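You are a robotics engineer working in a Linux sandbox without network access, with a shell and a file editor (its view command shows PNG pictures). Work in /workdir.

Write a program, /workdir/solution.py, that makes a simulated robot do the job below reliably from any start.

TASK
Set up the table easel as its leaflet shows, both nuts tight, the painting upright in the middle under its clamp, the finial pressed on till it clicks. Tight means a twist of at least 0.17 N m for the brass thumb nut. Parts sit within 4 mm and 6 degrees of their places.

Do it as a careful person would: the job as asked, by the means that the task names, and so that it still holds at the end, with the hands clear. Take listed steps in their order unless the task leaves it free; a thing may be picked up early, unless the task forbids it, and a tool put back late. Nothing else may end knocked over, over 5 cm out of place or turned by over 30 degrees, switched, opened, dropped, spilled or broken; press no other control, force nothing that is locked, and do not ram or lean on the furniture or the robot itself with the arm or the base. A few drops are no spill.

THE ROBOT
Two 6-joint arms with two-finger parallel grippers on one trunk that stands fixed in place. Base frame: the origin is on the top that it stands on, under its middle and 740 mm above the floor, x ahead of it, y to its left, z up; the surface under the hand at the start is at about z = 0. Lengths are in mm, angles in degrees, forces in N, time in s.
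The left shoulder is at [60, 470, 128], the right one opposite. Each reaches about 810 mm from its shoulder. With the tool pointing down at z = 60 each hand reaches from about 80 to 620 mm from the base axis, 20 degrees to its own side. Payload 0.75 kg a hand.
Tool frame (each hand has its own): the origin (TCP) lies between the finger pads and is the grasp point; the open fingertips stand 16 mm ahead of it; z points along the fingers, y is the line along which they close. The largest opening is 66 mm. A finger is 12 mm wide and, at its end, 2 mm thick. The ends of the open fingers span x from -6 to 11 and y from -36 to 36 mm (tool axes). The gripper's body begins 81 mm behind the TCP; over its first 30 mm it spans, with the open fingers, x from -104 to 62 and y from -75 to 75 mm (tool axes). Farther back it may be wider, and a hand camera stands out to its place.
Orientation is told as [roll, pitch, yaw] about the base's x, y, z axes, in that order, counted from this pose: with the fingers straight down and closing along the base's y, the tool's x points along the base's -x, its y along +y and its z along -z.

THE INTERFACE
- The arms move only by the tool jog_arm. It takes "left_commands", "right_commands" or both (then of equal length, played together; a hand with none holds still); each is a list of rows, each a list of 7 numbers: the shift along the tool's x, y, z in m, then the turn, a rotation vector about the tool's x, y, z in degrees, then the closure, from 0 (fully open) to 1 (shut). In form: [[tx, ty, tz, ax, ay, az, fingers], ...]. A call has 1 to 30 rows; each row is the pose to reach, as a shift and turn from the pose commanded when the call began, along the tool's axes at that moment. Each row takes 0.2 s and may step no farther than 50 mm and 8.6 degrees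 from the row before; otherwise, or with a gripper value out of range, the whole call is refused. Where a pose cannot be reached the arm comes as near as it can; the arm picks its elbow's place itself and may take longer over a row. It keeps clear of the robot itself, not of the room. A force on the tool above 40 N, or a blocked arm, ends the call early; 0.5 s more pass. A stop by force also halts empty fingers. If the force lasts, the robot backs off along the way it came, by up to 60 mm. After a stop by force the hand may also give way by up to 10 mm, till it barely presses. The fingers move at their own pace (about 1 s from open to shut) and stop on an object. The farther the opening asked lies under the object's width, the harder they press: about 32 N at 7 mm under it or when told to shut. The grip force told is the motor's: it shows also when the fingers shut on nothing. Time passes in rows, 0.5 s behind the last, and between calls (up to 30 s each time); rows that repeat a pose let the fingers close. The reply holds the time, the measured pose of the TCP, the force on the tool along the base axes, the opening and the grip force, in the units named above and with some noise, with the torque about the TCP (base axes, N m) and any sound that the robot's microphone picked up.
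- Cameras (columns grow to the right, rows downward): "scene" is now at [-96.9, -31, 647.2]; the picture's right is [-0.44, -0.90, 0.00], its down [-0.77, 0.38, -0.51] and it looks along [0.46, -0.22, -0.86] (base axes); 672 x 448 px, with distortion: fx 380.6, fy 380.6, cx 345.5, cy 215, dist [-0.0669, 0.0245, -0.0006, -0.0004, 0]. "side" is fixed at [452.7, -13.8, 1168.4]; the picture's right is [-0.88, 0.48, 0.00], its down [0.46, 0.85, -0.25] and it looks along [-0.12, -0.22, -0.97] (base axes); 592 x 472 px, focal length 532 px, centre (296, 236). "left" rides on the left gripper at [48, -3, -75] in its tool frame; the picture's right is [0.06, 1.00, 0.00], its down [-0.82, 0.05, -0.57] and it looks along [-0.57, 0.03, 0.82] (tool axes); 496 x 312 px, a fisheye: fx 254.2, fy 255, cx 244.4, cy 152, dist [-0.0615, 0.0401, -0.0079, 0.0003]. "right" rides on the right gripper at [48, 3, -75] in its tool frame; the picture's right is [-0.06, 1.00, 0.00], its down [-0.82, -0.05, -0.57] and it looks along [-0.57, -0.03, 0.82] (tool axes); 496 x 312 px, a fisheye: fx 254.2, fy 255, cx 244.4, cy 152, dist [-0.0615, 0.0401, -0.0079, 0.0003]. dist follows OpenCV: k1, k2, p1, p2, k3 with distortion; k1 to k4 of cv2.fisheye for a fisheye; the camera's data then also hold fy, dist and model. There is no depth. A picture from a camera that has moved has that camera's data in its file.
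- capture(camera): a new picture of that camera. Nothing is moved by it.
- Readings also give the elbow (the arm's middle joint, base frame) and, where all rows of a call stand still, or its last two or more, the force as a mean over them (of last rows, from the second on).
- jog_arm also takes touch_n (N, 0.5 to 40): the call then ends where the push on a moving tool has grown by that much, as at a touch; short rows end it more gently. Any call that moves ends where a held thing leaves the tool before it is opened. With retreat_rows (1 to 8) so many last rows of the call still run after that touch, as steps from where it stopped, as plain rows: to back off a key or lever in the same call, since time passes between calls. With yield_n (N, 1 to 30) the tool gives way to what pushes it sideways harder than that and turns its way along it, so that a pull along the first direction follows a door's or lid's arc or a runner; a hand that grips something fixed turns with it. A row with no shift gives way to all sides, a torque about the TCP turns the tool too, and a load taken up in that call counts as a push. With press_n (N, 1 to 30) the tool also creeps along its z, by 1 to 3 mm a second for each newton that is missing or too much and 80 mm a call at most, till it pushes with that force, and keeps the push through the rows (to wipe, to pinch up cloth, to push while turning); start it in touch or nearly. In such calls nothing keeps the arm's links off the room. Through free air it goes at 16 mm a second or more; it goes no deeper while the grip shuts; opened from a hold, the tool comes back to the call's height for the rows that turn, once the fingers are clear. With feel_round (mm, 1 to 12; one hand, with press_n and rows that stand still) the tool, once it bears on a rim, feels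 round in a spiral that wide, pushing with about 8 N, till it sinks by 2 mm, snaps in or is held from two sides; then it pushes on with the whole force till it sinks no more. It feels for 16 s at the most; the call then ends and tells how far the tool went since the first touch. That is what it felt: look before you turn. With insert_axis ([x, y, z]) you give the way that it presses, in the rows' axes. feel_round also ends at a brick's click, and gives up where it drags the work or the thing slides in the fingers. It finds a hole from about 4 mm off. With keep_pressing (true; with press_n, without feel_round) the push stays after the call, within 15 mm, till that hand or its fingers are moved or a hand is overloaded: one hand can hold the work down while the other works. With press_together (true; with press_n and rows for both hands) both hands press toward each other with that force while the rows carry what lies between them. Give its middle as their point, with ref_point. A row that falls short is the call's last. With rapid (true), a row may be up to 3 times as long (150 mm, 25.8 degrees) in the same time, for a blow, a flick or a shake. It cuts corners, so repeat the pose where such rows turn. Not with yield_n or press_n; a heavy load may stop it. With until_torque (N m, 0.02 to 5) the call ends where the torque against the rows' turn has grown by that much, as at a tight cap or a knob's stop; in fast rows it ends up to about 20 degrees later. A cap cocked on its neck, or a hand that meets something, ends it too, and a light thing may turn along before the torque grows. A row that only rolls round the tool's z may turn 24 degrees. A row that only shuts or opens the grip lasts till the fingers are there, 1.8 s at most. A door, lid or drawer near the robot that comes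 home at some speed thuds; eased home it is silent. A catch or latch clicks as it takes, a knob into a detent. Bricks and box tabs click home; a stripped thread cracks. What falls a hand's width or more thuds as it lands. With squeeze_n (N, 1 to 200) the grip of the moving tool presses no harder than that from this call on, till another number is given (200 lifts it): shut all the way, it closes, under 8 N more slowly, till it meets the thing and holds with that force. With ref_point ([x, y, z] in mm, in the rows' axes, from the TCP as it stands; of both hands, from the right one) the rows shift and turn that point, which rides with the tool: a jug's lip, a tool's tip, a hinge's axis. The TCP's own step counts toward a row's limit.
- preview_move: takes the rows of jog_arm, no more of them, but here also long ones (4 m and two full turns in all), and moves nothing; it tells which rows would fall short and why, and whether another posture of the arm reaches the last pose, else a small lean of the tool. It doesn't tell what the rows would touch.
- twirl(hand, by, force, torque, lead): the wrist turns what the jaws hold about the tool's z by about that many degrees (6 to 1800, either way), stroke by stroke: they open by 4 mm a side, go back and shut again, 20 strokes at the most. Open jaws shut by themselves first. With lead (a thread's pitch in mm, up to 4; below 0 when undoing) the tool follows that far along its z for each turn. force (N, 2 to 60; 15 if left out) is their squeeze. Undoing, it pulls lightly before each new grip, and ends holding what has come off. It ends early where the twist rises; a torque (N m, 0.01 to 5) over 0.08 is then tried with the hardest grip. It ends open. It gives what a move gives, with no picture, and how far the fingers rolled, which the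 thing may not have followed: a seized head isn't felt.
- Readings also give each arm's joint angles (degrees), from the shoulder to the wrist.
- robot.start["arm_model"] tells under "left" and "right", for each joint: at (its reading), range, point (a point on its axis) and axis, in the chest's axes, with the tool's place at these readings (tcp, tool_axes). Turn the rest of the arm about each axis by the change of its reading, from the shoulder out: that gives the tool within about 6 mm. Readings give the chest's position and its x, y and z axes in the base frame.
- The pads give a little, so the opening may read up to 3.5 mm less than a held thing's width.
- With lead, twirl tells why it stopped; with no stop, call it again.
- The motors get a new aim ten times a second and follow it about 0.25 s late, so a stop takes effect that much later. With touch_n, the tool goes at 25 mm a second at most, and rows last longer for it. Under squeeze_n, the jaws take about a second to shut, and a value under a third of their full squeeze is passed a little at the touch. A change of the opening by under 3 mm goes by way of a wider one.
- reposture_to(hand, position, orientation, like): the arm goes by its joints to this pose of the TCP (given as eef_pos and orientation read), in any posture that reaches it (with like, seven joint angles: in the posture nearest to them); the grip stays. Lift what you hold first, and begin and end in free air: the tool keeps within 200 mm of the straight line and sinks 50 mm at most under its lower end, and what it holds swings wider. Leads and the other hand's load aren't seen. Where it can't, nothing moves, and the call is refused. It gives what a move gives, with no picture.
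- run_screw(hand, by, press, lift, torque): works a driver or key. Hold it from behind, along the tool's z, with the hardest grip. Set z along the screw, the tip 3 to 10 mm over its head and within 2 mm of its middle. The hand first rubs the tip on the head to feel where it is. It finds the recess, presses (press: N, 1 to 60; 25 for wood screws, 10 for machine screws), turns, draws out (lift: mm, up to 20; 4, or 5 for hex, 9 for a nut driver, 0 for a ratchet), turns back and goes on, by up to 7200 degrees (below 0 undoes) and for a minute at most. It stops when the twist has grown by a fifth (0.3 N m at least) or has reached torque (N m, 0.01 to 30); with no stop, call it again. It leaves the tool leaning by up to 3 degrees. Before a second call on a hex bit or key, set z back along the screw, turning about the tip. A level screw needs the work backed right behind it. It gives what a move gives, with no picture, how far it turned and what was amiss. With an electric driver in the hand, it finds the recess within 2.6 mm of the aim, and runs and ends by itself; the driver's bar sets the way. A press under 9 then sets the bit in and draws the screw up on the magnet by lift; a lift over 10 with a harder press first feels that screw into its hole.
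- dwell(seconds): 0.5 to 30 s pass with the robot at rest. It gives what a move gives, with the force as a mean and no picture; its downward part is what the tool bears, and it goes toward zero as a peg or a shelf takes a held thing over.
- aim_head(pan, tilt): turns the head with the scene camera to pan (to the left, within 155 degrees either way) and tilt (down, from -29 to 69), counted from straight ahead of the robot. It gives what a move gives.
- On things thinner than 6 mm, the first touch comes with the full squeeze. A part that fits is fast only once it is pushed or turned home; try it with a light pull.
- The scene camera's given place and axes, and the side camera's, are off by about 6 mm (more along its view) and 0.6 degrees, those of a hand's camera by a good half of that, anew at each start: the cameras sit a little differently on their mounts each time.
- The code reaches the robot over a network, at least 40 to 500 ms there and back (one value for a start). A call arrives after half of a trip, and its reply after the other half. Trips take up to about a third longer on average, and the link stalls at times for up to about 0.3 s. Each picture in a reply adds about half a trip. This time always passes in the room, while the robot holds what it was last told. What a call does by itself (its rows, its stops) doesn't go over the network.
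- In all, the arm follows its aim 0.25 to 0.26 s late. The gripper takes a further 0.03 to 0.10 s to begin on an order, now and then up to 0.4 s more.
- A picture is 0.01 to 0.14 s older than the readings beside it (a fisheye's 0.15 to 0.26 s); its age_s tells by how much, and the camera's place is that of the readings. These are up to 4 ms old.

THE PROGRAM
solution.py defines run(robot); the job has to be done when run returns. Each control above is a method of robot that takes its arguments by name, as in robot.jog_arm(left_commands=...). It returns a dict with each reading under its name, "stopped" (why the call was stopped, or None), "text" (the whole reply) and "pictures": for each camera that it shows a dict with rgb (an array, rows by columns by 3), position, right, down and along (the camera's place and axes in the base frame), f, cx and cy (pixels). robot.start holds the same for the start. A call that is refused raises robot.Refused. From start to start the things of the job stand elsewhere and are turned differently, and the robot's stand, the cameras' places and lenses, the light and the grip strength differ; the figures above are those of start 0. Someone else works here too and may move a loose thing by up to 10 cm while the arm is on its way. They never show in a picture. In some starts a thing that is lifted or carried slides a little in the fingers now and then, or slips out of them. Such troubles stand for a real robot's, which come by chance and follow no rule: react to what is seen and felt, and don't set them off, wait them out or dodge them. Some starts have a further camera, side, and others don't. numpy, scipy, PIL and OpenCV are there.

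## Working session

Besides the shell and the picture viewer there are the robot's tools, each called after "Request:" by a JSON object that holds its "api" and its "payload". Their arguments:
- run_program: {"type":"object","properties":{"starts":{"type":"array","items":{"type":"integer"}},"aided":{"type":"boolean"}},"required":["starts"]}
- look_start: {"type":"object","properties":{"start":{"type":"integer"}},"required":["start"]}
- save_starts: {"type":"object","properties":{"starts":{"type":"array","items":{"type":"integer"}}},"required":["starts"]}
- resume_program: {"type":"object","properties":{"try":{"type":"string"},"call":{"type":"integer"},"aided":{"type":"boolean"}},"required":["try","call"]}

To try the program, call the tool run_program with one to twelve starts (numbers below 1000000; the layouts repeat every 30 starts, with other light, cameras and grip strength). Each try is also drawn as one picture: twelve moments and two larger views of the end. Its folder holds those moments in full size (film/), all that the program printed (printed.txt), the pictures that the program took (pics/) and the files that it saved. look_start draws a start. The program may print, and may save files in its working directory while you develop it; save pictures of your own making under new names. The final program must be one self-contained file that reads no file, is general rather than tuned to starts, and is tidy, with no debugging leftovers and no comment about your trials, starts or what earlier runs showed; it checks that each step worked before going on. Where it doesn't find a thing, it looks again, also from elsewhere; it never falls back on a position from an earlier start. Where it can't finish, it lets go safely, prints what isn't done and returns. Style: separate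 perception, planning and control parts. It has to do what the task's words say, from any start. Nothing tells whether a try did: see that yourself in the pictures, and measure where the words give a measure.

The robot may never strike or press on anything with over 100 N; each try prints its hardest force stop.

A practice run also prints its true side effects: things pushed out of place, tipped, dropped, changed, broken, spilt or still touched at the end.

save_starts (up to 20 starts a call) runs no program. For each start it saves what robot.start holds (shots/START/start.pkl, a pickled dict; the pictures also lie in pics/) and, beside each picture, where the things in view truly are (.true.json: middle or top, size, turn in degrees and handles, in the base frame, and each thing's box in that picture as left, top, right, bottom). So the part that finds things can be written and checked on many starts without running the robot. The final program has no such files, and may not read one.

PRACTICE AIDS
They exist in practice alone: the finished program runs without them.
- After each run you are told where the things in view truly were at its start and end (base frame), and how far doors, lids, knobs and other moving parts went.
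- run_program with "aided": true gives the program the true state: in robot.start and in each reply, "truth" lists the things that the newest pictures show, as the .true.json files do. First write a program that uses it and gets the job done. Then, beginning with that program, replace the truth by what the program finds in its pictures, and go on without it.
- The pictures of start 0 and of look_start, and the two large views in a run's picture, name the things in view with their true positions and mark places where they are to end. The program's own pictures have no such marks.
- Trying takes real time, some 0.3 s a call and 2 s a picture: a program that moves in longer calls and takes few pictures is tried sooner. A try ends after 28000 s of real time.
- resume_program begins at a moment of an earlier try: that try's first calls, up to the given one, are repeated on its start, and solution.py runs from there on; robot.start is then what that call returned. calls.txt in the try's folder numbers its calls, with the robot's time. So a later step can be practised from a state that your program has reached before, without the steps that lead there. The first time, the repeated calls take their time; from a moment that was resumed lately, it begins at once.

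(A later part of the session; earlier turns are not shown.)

```bash
cd /workdir && wc -l src/*.py dev/*.py && cat src/p00_head.py src/p10_geometry.py src/p15_robot.py
```

```text
     9 src/p00_head.py
   311 src/p10_geometry.py
   118 src/p15_robot.py
   114 src/p20_parts.py
   255 src/p30_vision.py
    64 src/p35_calib.py
   262 src/p40_plan.py
   169 src/p50_arm.py
   313 src/p60_job.py
    50 dev/cam.py
    13 dev/dm.py
    16 dev/errfit0.py
    40 dev/errfit1.py
    20 dev/errfit2.py
    17 dev/errfit3.py
    16 dev/fing0.py
    37 dev/fing1.py
    22 dev/fit_b.py
    30 dev/fit_c.py
    30 dev/fit_d.py
    16 dev/fr.py
    13 dev/fr2.py
    17 dev/fr3.py
    57 dev/kin.py
    48 dev/lib.py
    14 dev/mos.py
    32 dev/mot.py
    17 dev/plot.py
    26 dev/surv.py
    11 dev/t_ped.py
    25 dev/t_plan.py
    11 dev/t_search.py
    25 dev/t_self.py
    19 dev/t_wall.py
    23 dev/t_why.py
    11 dev/tab.py
    11 dev/tab2.py
    13 dev/top.py
    15 dev/truth.py
    99 dev/wrap.py
     8 dev/zoom.py
  2417 total
import collections
import functools
import itertools

import cv2
import numpy as np
from scipy.optimize import least_squares
from scipy.spatial import ConvexHull
from scipy.spatial.transform import Rotation
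# ----------------------------------------------------------------------------
# Geometry: poses, solids and shapes (mm, degrees, 4 x 4 matrices)
# ----------------------------------------------------------------------------
X, Y, Z = np.eye(3)


def turn(vector):
    """Rotation matrix of a rotation vector."""
    return cv2.Rodrigues(np.radians(np.asarray(vector, float)))[0]


def turn_vector(matrix):
    sine = np.array([matrix[2, 1] - matrix[1, 2], matrix[0, 2] - matrix[2, 0], matrix[1, 0] - matrix[0, 1]]) / 2
    cosine = (matrix[0, 0] + matrix[1, 1] + matrix[2, 2] - 1) / 2
    if cosine < -0.99:
        return Rotation.from_matrix(matrix[:3, :3]).as_rotvec(degrees=True)
    return np.degrees(np.arctan2(np.linalg.norm(sine), cosine)) * unit(sine)


def pose(position=(0, 0, 0), rotation=None):
    result = np.eye(4)
    result[:3, 3] = position
    if rotation is not None:
        result[:3, :3] = rotation[:3, :3]
    return result


def shift(x=0.0, y=0.0, z=0.0):
    return pose((x, y, z))


def spin(axis, angle):
    return pose(rotation=turn(axis * angle))


def inverse(frame):
    return pose(-frame[:3, :3].T @ frame[:3, 3], frame[:3, :3].T)


def apply(frame, points):
    return np.asarray(points, float) @ frame[:3, :3].T + frame[:3, 3]


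def from_twist(twist):
    return pose(twist[:3], turn(twist[3:]))


def to_twist(frame):
    return np.r_[frame[:3, 3], turn_vector(frame)]


def difference(frame, other):
    """The shift and turn that take other to frame, along the axes that both are told in."""
    return np.r_[frame[:3, 3] - other[:3, 3], turn_vector(frame[:3, :3] @ other[:3, :3].T)]


def moved(frame, offset):
    """The frame shifted along the axes that it is told in."""
    return pose(frame[:3, 3] + offset, frame)


def blend(start, end, share):
    swing = turn_vector(start[:3, :3].T @ end[:3, :3])
    return pose(start[:3, 3] + share * (end[:3, 3] - start[:3, 3]), start[:3, :3] @ turn(share * swing))


def lying(x, y, yaw, z=0.0):
    return pose((x, y, z), turn(Z * yaw))


def yaw_of(frame):
    return np.degrees(np.arctan2(frame[1, 0], frame[0, 0]))


def angle_between(a, b):
    return np.degrees(np.arctan2(np.linalg.norm(np.cross(a, b)), np.dot(a, b)))


def wrapped(angle, period=360.0):
    return (angle + period / 2) % period - period / 2


def unit(vectors):
    return vectors / np.maximum(np.linalg.norm(vectors, axis=-1, keepdims=True), 1e-12)


class Convex:
    """A convex solid: its planes, and points along its creases with the two faces that meet there."""

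    SPACING = 2.0

    def __init__(self, normals, offsets, creases, frame, rings=()):
        frame = np.eye(4) if frame is None else frame
        rotation = frame[:3, :3]
        self.frame = frame
        self.normals = np.asarray(normals, float) @ rotation.T
        self.offsets = np.asarray(offsets, float) + self.normals @ frame[:3, 3]
        self.points = apply(frame, creases[0])
        self.tangents, self.face_a, self.face_b = (part @ rotation.T for part in creases[1:])
        self.rings = np.array(rings, float)
        self.bounds = np.array([creases[0].min(axis=0), creases[0].max(axis=0)])

    def distance(self, points):
        """Signed distance, exact before the faces and a lower bound elsewhere."""
        return (points @ self.normals.T - self.offsets).max(axis=-1)

    def span(self, origins, directions):
        """Where rays enter and leave the solid."""
        rate = directions @ self.normals.T
        rate[np.abs(rate) < 1e-9] = 1e-9
        reach = (self.offsets - origins @ self.normals.T) / rate
        return np.where(rate < 0, reach, -np.inf).max(axis=1), np.where(rate > 0, reach, np.inf).min(axis=1)

    def outline(self, eye):
        """Points, tangents and normals where the sight from eye grazes a turned solid."""
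        eye = apply(inverse(self.frame), eye)
        bearing, away = np.arctan2(eye[1], eye[0]), max(np.hypot(eye[0], eye[1]), 1e-6)
        radius, height, slope = self.rings.T
        cosine = (radius + slope * (eye[2] - height)) / away
        radius, height, slope, cosine = (part[np.abs(cosine) < 1] for part in (radius, height, slope, cosine))
        angle = np.r_[bearing + np.arccos(cosine), bearing - np.arccos(cosine)]
        radius, height, slope = np.tile([radius, height, slope], 2)
        points = np.c_[radius * np.cos(angle), radius * np.sin(angle), height]
        normals = unit(np.c_[np.cos(angle), np.sin(angle), -slope])
        tangents = unit(np.cross(normals, points - eye))
        rotation = self.frame[:3, :3]
        return apply(self.frame, points), tangents @ rotation.T, normals @ rotation.T


def spread(length, spacing):
    """Evenly spaced shares of a length that keep off its ends."""
    count = int(np.clip(round(length / spacing), 2, 48))
    return (np.arange(count) + 0.7) / (count + 0.4)


def polyhedron(corners, frame=None):
    """The convex solid round some corners."""
    corners, creases = np.array(corners, float), []
    hull = ConvexHull(corners)
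    for facet, neighbours in enumerate(hull.neighbors):
        for other in neighbours[neighbours > facet]:
            face_a, face_b = hull.equations[[facet, other], :3]
            if face_a @ face_b < 0.999:
                start, end = corners[np.intersect1d(hull.simplices[facet], hull.simplices[other])]
                creases += [(start + share * (end - start), unit(end - start), face_a, face_b)
                            for share in spread(np.linalg.norm(end - start), Convex.SPACING)]
    planes = np.unique(hull.equations.round(7), axis=0)
    return Convex(planes[:, :3], -planes[:, 3], np.array(creases).transpose(1, 0, 2), frame)


def block(xs, ys, zs, frame=None):
    return polyhedron(list(itertools.product(xs, ys, zs)), frame)


def bevelled(width, depth, height, bevel):
    """An upright bar with a bevel round its top."""
    return polyhedron([(i * (width / 2 - less), j * (depth / 2 - less), z) for i in (-1, 1) for j in (-1, 1)
                       for less, z in ((0, 0), (0, height - bevel), (bevel, height))])


def bar(width, depth, zs, x=0.0, y=0.0, frame=None):
    return block((x - width / 2, x + width / 2), (y - depth / 2, y + depth / 2), zs, frame)


def turned(profile, frame=None, sides=16):
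    """A convex solid of revolution about z, from its (radius, height) profile, bottom to top."""
    profile = np.array(profile, float)
    around = np.arange(sides) * 2 * np.pi / sides
    normals, offsets, rings, creases = [Z, -Z], [profile[-1, 1], -profile[0, 1]], [], []
    for (r0, z0), (r1, z1) in zip(profile, profile[1:]):
        slope = (r1 - r0) / (z1 - z0)
        side = unit(np.c_[np.cos(around), np.sin(around), np.full(sides, -slope)])
        normals.extend(side)
        offsets.extend([(0.99 * r0 - slope * z0) / np.hypot(1, slope)] * sides)
        for share in spread(np.hypot(r1 - r0, z1 - z0), Convex.SPACING):
            rings.append((r0 + share * (r1 - r0), z0 + share * (z1 - z0), slope))
    for (radius, height), face in ((profile[0], -Z), (profile[-1], Z)):
        count = int(np.clip(2 * np.pi * radius / Convex.SPACING, 16, 48))
        for angle in np.arange(count) * 2 * np.pi / count:
            out = np.array([np.cos(angle), np.sin(angle), 0])
            creases.append((radius * out + height * Z, np.cross(Z, out), out, face))
    return Convex(normals, offsets, np.array(creases).transpose(1, 0, 2), frame, rings)


def rod(diameter, zs, x=0.0, y=0.0, frame=None):
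    place = shift(x, y) if frame is None else frame @ shift(x, y)
    return turned([(diameter / 2, zs[0]), (diameter / 2, zs[1])], place)


class Bulk:
    """The room that something takes up, as boxes: their frames and half sizes."""

    FAR = 60.0

    def __init__(self, frames=np.zeros((0, 4, 4)), halves=np.zeros((0, 3))):
        self.frames, self.halves = frames, halves

    @classmethod
    def of(cls, *limits):
        """Boxes from their (low, high) limits along x, y and z."""
        limits = np.array(limits, float)
        return cls(np.array([pose(middle) for middle in limits.mean(axis=2)]), np.ptp(limits, axis=2) / 2)

    @classmethod
    def joined(cls, bulks):
        bulks = [cls(), *bulks]
        return cls(np.concatenate([bulk.frames for bulk in bulks]), np.concatenate([bulk.halves for bulk in bulks]))

    def at(self, frame):
        return Bulk(frame @ self.frames, self.halves)

    def grown(self, margin):
        return Bulk(self.frames, self.halves + margin)

    def lowest(self):
        return (self.frames[:, 2, 3] - (np.abs(self.frames[:, 2, :3]) * self.halves).sum(axis=1)).min(initial=np.inf)

    def gap(self, other):
        """A lower bound of the distance to the other boxes, from their separating axes; FAR at the most."""
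        between = other.frames[None, :, :3, 3] - self.frames[:, None, :3, 3]
        radii = np.linalg.norm(self.halves, axis=1)[:, None] + np.linalg.norm(other.halves, axis=1)
        mine, theirs = np.nonzero(np.linalg.norm(between, axis=2) < radii + self.FAR)
        a, b = self.frames[mine, :3, :3], other.frames[theirs, :3, :3]
        rows_a, rows_b = np.swapaxes(a, 1, 2), np.swapaxes(b, 1, 2)
        crossed = unit(np.cross(rows_a[:, :, None], rows_b[:, None]).reshape(-1, 9, 3))
        axes = np.concatenate([rows_a, rows_b, crossed], axis=1)
        gaps = (np.abs(axes @ between[mine, theirs, :, None]) - np.abs(axes @ a) @ self.halves[mine, :, None]
                - np.abs(axes @ b) @ other.halves[theirs, :, None])
        gaps[np.linalg.norm(axes, axis=2) < 0.5] = -np.inf
        return gaps.max(axis=(1, 2), initial=-np.inf).min(initial=self.FAR)


class Shape:
    """A rigid part: convex solids with convex holes cut out of them."""

    def __init__(self, solids, holes=()):
        self.solids, self.holes = list(solids), list(holes)
        pieces = self.solids + self.holes
        points, tangents, face_a, face_b = (np.concatenate([getattr(piece, name) for piece in pieces])
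                                            for name in ("points", "tangents", "face_a", "face_b"))
        corners = [unit(i * face_a + j * face_b) for i, j in itertools.product((1, -1), repeat=2)]
        filled = np.array([self.contains(points + 0.4 * corner) for corner in corners])
        is_crease = filled.sum(axis=0) % 2 == 1
        outward = unit(sum(np.where(inside[:, None], -corner, corner) for inside, corner in zip(filled, corners)))
        self.points, self.tangents, self.outward = (part[is_crease] for part in (points, tangents, outward))
        self.faces = np.array([face_a, face_b])[:, is_crease]
        hull = np.concatenate([solid.points for solid in self.solids])
        self.low, self.high = hull.min(axis=0), hull.max(axis=0)
        self.centre = (self.low + self.high) / 2
        self.radius = np.linalg.norm(self.high - self.low) / 2
        self.bulk = Bulk(np.array([solid.frame @ pose(solid.bounds.mean(axis=0)) for solid in self.solids]),
                         np.array([np.ptp(solid.bounds, axis=0) / 2 for solid in self.solids]))

    def distance(self, points):
        return np.min([solid.distance(points) for solid in self.solids], axis=0)

    def contains(self, points):
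        inside = self.distance(points) < 0
        for hole in self.holes:
            inside &= hole.distance(points) > 0
        return inside

    def edges(self, eye):
        """Sharp creases and outlines as they may show from eye: points, tangents, outward directions."""
        is_sharp = (self.faces[0] * self.faces[1]).sum(axis=1) < 0.5
        is_outline = (self.faces * (eye - self.points)).sum(axis=2).prod(axis=0) < 0
        parts = [tuple(part[is_sharp | is_outline] for part in (self.points, self.tangents, self.outward))]
        for solid in self.solids:
            if len(solid.rings):
                points, tangents, normals = solid.outline(eye)
                free = ~self.contains(points + 0.3 * normals)
                parts.append((points[free], tangents[free], normals[free]))
        return tuple(np.concatenate(part) for part in zip(*parts))

    def hides(self, points, eye):
        """Whether the shape lies between the points and the eye."""
        directions = eye - points
        length = np.linalg.norm(directions, axis=1)
        directions = directions / length[:, None]
        hidden = np.zeros(len(points), bool)
        near = np.linalg.norm(np.cross(self.centre - points, directions), axis=1) < self.radius
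        if not near.any():
            return hidden
        points, directions, length = points[near], directions[near], length[near]
        gaps = [hole.span(points, directions) for hole in self.holes]
        for solid in self.solids:
            enter, leave = solid.span(points, directions)
            enter, leave = np.maximum(enter, 0), np.minimum(leave, length)
            through = leave - enter
            for gap_in, gap_out in gaps:
                through = through - np.maximum(np.minimum(leave, gap_out) - np.maximum(enter, gap_in), 0)
            hidden[near] |= through > 0.05
        return hidden


class Wires:
    """Straight edges that are known to show, such as those of the fingers in the hand's own camera."""

    def __init__(self, segments):
        points, tangents = [], []
        for start, end in np.array(segments, float):
            shares = spread(np.linalg.norm(end - start), 1.0)
            points.append(start + shares[:, None] * (end - start))
            tangents.append(np.tile(unit(end - start), (len(shares), 1)))
        self.points, self.tangents = np.concatenate(points), np.concatenate(tangents)

    def edges(self, eye):
        return self.points, self.tangents, 0 * self.points

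    def hides(self, points, eye):
        return np.zeros(len(points), bool)
# ----------------------------------------------------------------------------
# The robot's build: kinematics, bulk and hand cameras
# ----------------------------------------------------------------------------
SIDES = ("right", "left")
SHOULDER = {"right": np.array([60.0, -470.0, 128.0]), "left": np.array([60.0, 470.0, 128.0])}
JOINT_SIGNS = {"right": np.ones(6), "left": np.array([-1.0, 1, 1, -1, 1, -1])}
ELBOW_BEND, UPPER_ARM, FOREARM, HAND = 59.55, 300.0, 300.0, 199.7
JOINT_RANGES = np.array([[-120, 120], [-45, 67], [20, 165], [-140, 140], [12, 123], [-171, 171]], float)
POINTING_DOWN = spin(Y, 180)
FULL_OPENING = 66.0
PINCH = np.array([2.5, 0.0, 10.0])
"""The point between the fingers, a little behind their tips, that is put on a part's grasp point."""


def link_frames(side, joints):
    """Frames of the waist, upper arm, elbow, forearm, wrist and tool."""
    waist = pose(SHOULDER[side]) @ spin(Z, joints[0])
    upper = waist @ spin(Y, joints[1])
    elbow = upper @ shift(ELBOW_BEND, 0, UPPER_ARM) @ spin(Y, joints[2] - 90)
    fore = elbow @ spin(X, joints[3])
    wrist = fore @ shift(FOREARM) @ spin(Y, joints[4])
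    return waist, upper, elbow, fore, wrist, wrist @ spin(X, joints[5]) @ shift(HAND) @ spin(Y, 90)


def tool_at(side, joints):
    return link_frames(side, joints)[-1]


def joint_rates(side, joints):
    """How the tool shifts and turns (base axes) for a degree of each joint."""
    frames = link_frames(side, joints)
    axes = np.array([frame[:3, column] for frame, column in zip(frames, (2, 1, 1, 0, 1, 2))])
    levers = np.array([frames[-1][:3, 3] - frame[:3, 3] for frame in frames])
    return np.r_[np.radians(np.cross(axes, levers)).T, axes.T]


def joints_for(side, tool):
    """The elbow-up joint angles that put the tool there, or None beyond the arm's length."""
    wrist = tool[:3, 3] - HAND * tool[:3, 2] - SHOULDER[side]
    reach, upper = np.linalg.norm(wrist), np.hypot(ELBOW_BEND, UPPER_ARM)
    if not 60 < reach < upper + FOREARM - 0.1:
        return None
    bend = np.arctan2(ELBOW_BEND, UPPER_ARM)
    at_shoulder = np.arccos((upper ** 2 + reach ** 2 - FOREARM ** 2) / (2 * upper * reach))
    at_elbow = np.arccos((upper ** 2 + FOREARM ** 2 - reach ** 2) / (2 * upper * FOREARM))
    arm = np.degrees([np.arctan2(wrist[1], wrist[0]), np.arccos(wrist[2] / reach) - at_shoulder - bend,
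                      np.pi - at_elbow + bend])
    rest = (turn(Z * arm[0]) @ turn(Y * (arm[1] + arm[2] - 90))).T @ tool[:3, :3] @ turn(Y * -90)
    hand = [np.arctan2(rest[1, 0], -rest[2, 0]), np.arccos(np.clip(rest[0, 0], -1, 1)),
            np.arctan2(rest[0, 1], rest[0, 2])]
    return np.r_[arm, np.degrees(hand)]


def sag_and_friction(side, joints):
    """By how much each joint hangs off its aim, and how far it trails a moving aim."""
    waist, _, elbow, _, wrist, tool = link_frames(side, joints)
    levers = apply(inverse(waist), [elbow[:3, 3], wrist[:3, 3], apply(tool, -110 * Z)])[:, 0]
    load = levers @ (0.75, 0.35, 1.0) / 580
    return np.array([0, 1.15 * load, 0.35, 0, 0, 0]), np.array([0.15, 0.95 * abs(load), 0.4, 0.16, 0.22, 0.2])


def octagon(width, zs):
    strip = Bulk.of([(-width / 2, width / 2), (-0.21 * width, 0.21 * width), zs])
    return Bulk.joined(strip.at(spin(Z, yaw)) for yaw in (0, 45, 90, 135))


SHOULDER_BULK = Bulk.of([(-28, 28), (-48, 48), (-58, 26)])
UPPER_ARM_BULK = Bulk.of([(-18, 18), (-20, 20), (70, 318)], [(10, 95), (-48, 48), (270, 328)])
FOREARM_BULK = Bulk.of([(0, 200), (-45, 45), (-32, 32)], [(200, 325), (-48, 48), (-35, 35)])
WRIST_BULK = Bulk.of([(-25, 75), (-42, 42), (-45, 45)])
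PEDESTAL_BULK = Bulk.joined([octagon(194, (-128, -118)), octagon(136, (-128, -56)), Bulk.of([(-190, 0), (-50, 50), (-128, -70)])])
HAND_BULK = Bulk.of([(-32, 32), (-75, 75), (-111, -69)], [(-40, 30), (-32, 32), (-170, -111)],
                    [(-106, -32), (-25, 25), (-142, -88)], [(20, 64), (-13, 13), (-96, -67)])
FINGER_SLICES = np.array([[(-4, 10), (0, 5), (8, 17)], [(-8, 13), (0.5, 10), (-3, 8)], [(-13, 16), (1.5, 16), (-16, -3)],
                          [(-19, 20), (3, 24), (-32, -16)], [(-26, 27), (4, 42), (-69, -32)]], float)
FINGER_BULKS = [Bulk.of(*(FINGER_SLICES * np.array([1, sign, 1])[:, None])) for sign in (1, -1)]
GUARD_BALLS = np.array([(x, sign * y, z, radius) for sign in (1, -1)
                        for x, y, z, radius in ((-25, 48, -135, 66), (-6, 37, -51, 32), (2, 38, 4, 14))], float)


def guard_gap(side, tool):
    """At the most, how far the hand is from the zone round its pedestal that the robot itself keeps it out of."""
    centres = apply(tool, GUARD_BALLS[:, :3])
    beside = np.linalg.norm(centres[:, :2] - SHOULDER[side][:2], axis=1) - 99
    return np.min(np.hypot(np.maximum(beside, 0), np.maximum(centres[:, 2] - 79, 0)) - GUARD_BALLS[:, 3])


def fingers_bulk(opening):
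    return Bulk.joined(bulk.at(shift(y=sign * opening / 2)) for bulk, sign in zip(FINGER_BULKS, (1, -1)))


def arm_bulks(side, joints, load):
    """The bulks of the shoulder, upper arm, forearm and hand; load rides along, and is told in the tool's axes."""
    waist, upper, _, fore, wrist, tool = link_frames(side, joints)
    return (SHOULDER_BULK.at(waist), UPPER_ARM_BULK.at(upper), FOREARM_BULK.at(fore),
            Bulk.joined([WRIST_BULK.at(wrist), HAND_BULK.at(tool), load.at(tool)]))


def camera_mount(sign):
    axes = np.array([[0.06 * sign, 0.998, 0], [-0.817, 0.049 * sign, -0.575], [-0.574, 0.034 * sign, 0.818]])
    return pose((48, -3 * sign, -75), Rotation.from_matrix(axes.T).as_matrix())


NOMINAL_MOUNT = {"right": camera_mount(-1), "left": camera_mount(1)}
FINGER_LINES = np.array([[[8.52, 33.35, 17.51], [-1.18, 32.96, 16.44]], [[-3.0, 33.53, 16.44], [-24.69, 39.27, -47.38]],
                         [[6.24, 39.42, 18.35], [16.06, 58.2, -28.59]], [[4.78, 40.09, -26.55], [8.69, 40.96, -43.65]],
                         [[10.22, 40.52, -43.8], [18.56, 42.23, -52.8]], [[17.83, 41.6, -55.02], [6.51, 41.44, -55.13]]])
OPEN_FINGERS = Wires(np.r_[FINGER_LINES, FINGER_LINES * (1, -1, 1)])
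FINGER_HULLS = ([(9.5, -0.5, 18.5), (-2, -0.5, 18), (9.5, 2, 18.5), (-2, 2, 18), (22, 4, -38), (22, 17, -25),
                 (22, 24, -38), (-25, 5.5, -52), (-25, 24, -52)],
                [(21, 3.5, -37), (27, 4.5, -45), (27, 5, -56), (21, 25, -37), (27, 25, -45), (27, 25, -56), (-25, 5.5, -52),
                 (-25, 25, -52), (22, 6, -82), (-22, 6, -82), (22, 40, -82), (-22, 40, -82)])
FINGERS = [Shape([polyhedron(np.multiply(points, (1, sign, 1))) for points in FINGER_HULLS]) for sign in (1, -1)]


def finger_blockers(mount, opening):
    """The fingers as things that hide others, in the hand camera's axes."""
    return [(finger, inverse(mount) @ shift(y=sign * opening / 2)) for finger, sign in zip(FINGERS, (1, -1))]
```

```bash
cd /workdir && cat src/p20_parts.py
```

```text
# ----------------------------------------------------------------------------
# The kit: its parts, how they may be gripped, and the leaflet's steps
# A part's axes: origin in the middle of its foot, x to the right, y to the back, z up.
# ----------------------------------------------------------------------------
Grasp = collections.namedtuple("Grasp", "tool width cost")


def grasps(point, width, yaws, tilts, cost=0.0, pinch=PINCH):
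    """Ways to pinch a part at a point: at yaw 0 the fingers close along its y; a tilt raises the hand's camera."""
    result = []
    for yaw, tilt in itertools.product(yaws, tilts):
        hand = spin(Z, yaw) @ POINTING_DOWN @ spin(Y, tilt) @ pose(-pinch)
        height = max(point[2], TIP_CLEARANCE - fingers_bulk(width).at(hand).lowest())
        result.append(Grasp(shift(point[0], point[1], height) @ hand, width, cost + max(tilt / 35, -tilt / 18)))
    return result


class Kind:
    """A sort of part. Its symmetry is the turn about z that leaves it as it was, 0 for a round one."""

    def __init__(self, name, shape, colour, symmetry, ways=()):
        self.name, self.shape, self.colour, self.symmetry = name, shape, colour, symmetry
        self.turns = [spin(Z, yaw) for yaw in np.arange(0, 360, symmetry or 15)]
        self.grasps = [grasp for grasp in ways if HAND_BULK.at(grasp.tool).gap(shape.bulk) > 3]


TIP_CLEARANCE = 2.5
SLIGHT, STEEP = (0, 15, -15, 28, -28), (15, 0, 30, 45, 60)
BEAM = shift(0, 22.5, 52) @ spin(X, -10)
POST_XS = (-50.0, 50.0)
RED_HOLE, BLUE_HOLE, RECESS = (68.0, -60.5), (96.0, -36.5), (-75.0, -52.5)

BASE = Kind("base", Shape(
    [bar(224, 165, (2, 22)), bar(150, 34, (-38, 0), frame=BEAM)],
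    [*(bar(17, 17, (-24, 0), x, 0, BEAM) for x in POST_XS), rod(9, (6, 22), *RED_HOLE), rod(9, (6, 22), *BLUE_HOLE),
     rod(42, (10.5, 22), *RECESS)]), "light wood", 360)
POST = Kind("post", Shape([bevelled(16, 16, 129, 1.3), turned([(2.9, 129), (2.9, 154), (2, 155)])]), "light wood", 90,
            grasps((0, 0, 108), 16, [0], STEEP))
COLLAR = Kind("collar", Shape([bar(26, 26, (0, 22))], [bar(17.5, 17.5, (0, 22))]), "dark wood", 90,
              grasps((0, 0, 13), 26, [0], SLIGHT + (-40,)))
LEDGE = Kind("ledge", Shape(
    [block((-80, 80), (-2.4, 25), (0, 16)), block((-80, 80), (-25, -2.4), (0, 10)), block((-80, 80), (-25, -20), (10, 16))],
    [*(bar(18, 17.2, (0, 16), x, 11) for x in POST_XS), bar(23.6, 13.2, (4.5, 16), 0, 11)]), "light wood", 360,
             grasps((0, 0, 9), 50, [0, 180], SLIGHT))
RAIL = Kind("head rail", Shape([bar(136, 26.6, (0, 14))], [*(rod(7.2, (0, 14), x) for x in POST_XS), bar(23.6, 13.2, (0, 14))]),
            "light wood", 180, grasps((0, 0, 9), 26.6, [0], SLIGHT))
NUT = Kind("nut", Shape([rod(23.5, (0, 14))], [rod(6.4, (0, 14))]), "brass", 0,
           grasps((0, 0, 10), 23.5, [0], SLIGHT + (40, -40), pinch=PINCH * Z))
MAST = Kind("mast", Shape([bar(22, 12, (0, 187.5)), rod(7, (187.5, 200))]), "dark wood", 180,
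            grasps((0, 0, 165), 22, [90], STEEP) + grasps((0, 0, 165), 12, [0], STEEP))
PAINTING = Kind("painting", Shape([bar(130, 14, (0, 150))]), "painted", 360,
                [grasp for x in (-42, 42) for grasp in grasps((x, 0, 134), 14, [0, 180], STEEP + (75,))])
CLAMP = Kind("clamp", Shape(
    [block((-20, 20), (-1.8, 24.5), (0, 20)), block((-20, 20), (-19.7, -1.8), (5.5, 20)),
     block((-20, 20), (-24.5, -19.7), (0, 20))], [bar(23.8, 13.7, (0, 20), 0, 11.5)]), "light wood", 360,
             grasps((0, 9, 14), 40, [90, 270], SLIGHT) + grasps((0, 0, 12), 49, [0, 180], SLIGHT, cost=1))
FINIAL = Kind("finial", Shape([turned([(9, 0), (11, 7), (10.3, 13), (7.5, 18), (3, 21)])]), "light wood", 0,
              grasps((0, 0, 9), 22, [0], SLIGHT))
DIPPER = Kind("dipper", Shape([turned([(19.3, 0), (20, 38)])], [rod(33, (4, 38))]), "green", 0,
              grasps((0, 0, 27), 40, [0], SLIGHT + (40, -40)))
BRUSH_SHAPE = Shape([rod(7.3, (0, 88)), turned([(3.65, 88), (3, 107)]), turned([(3, 107), (3.5, 115), (0.8, 128)])])
RED_BRUSH, BLUE_BRUSH = (Kind(colour + " brush", BRUSH_SHAPE, colour, 0, grasps((0, 0, 76), 7.3, [0], STEEP))
                         for colour in ("red", "blue"))
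RACK = Kind("rack", Shape([bar(60, 260, (0, 26))]), "white", 180)
STAND = Kind("stand", Shape([bar(90, 50, (0, 25))]), "white", 180)
IN_RACK = [(RED_BRUSH, -105.7), (BLUE_BRUSH, -60.7), (POST, -10.7), (POST, 44.3), (MAST, 99.3)]
RACK_FLOOR, STAND_FLOOR = 6.0, 8.0

Step = collections.namedtuple("Step", "name kind place gates entry slide")
"""A part's place in the base's axes, and its gates: the parts that guide it there, each with the point where its
close fit begins. Then two heights over that place: where it first comes level with the easel, and from where it may
be left to slide down by itself."""


def on_beam(name, kind, place, gates, entry, slide=0.0):
    return Step(name, kind, BEAM @ shift(*place), [(guide, apply(BEAM, point)) for guide, point in gates], entry, slide)


def on_base(name, kind, spot, floor):
    return Step(name, kind, shift(*spot, floor), [("base", np.array([*spot, 22.0]))], 22 - floor, 0.0)


def on_table(kind):
    return Step(kind.name, kind, None, [], 0.0, 0.0)


BASE_STEP = on_table(BASE)._replace(place=np.eye(4))
HANDS = list(zip(("left", "right"), POST_XS))
SHOULDERS, STUDS = ([(hand + " post", (x, 0, height)) for hand, x in HANDS] for height in (104, 130.5))
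STEPS = [
    *(on_beam(hand + " post", POST, (x, 0, -24), [("base", (x, 0, 0))], 24) for hand, x in HANDS),
    *(on_beam(hand + " collar", COLLAR, (x, 0, 0), [gate], 131, 55) for (hand, x), gate in zip(HANDS, SHOULDERS)),
    on_beam("ledge", LEDGE, (0, -11, 22), SHOULDERS, 109, 45),
    on_beam("head rail", RAIL, (0, 0, 105), STUDS, 26),
    *(on_beam(hand + " nut", NUT, (x, 0, 119), [gate], 12) for (hand, x), gate in zip(HANDS, STUDS)),
    on_beam("mast", MAST, (0, 0, 26.5), [("head rail", (0, 0, 119)), ("ledge", (0, 0, 38))], 106.5),
    on_beam("painting", PAINTING, (0, -21.5, 32), [("ledge", (0, -21.5, 38))], 6),
    on_beam("clamp", CLAMP, (0, -11.5, 176.5), [("mast", (0, 0, 214))], 50),
    on_beam("finial", FINIAL, (0, 0, 214), [("mast", (0, 0, 226))], 12.5),
    on_base("dipper", DIPPER, RECESS, 10.5),
    on_base("red brush", RED_BRUSH, RED_HOLE, 6),
    on_base("blue brush", BLUE_BRUSH, BLUE_HOLE, 6)]


class Thing:
    """A part in the room, where it was last seen. Once it is on the easel, step tells where it belongs."""

    def __init__(self, kind, frame):
        self.kind, self.frame, self.step = kind, frame, None
        self.failed_picks = []

    @property
    def bulk(self):
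        return self.kind.shape.bulk.at(self.frame)
```

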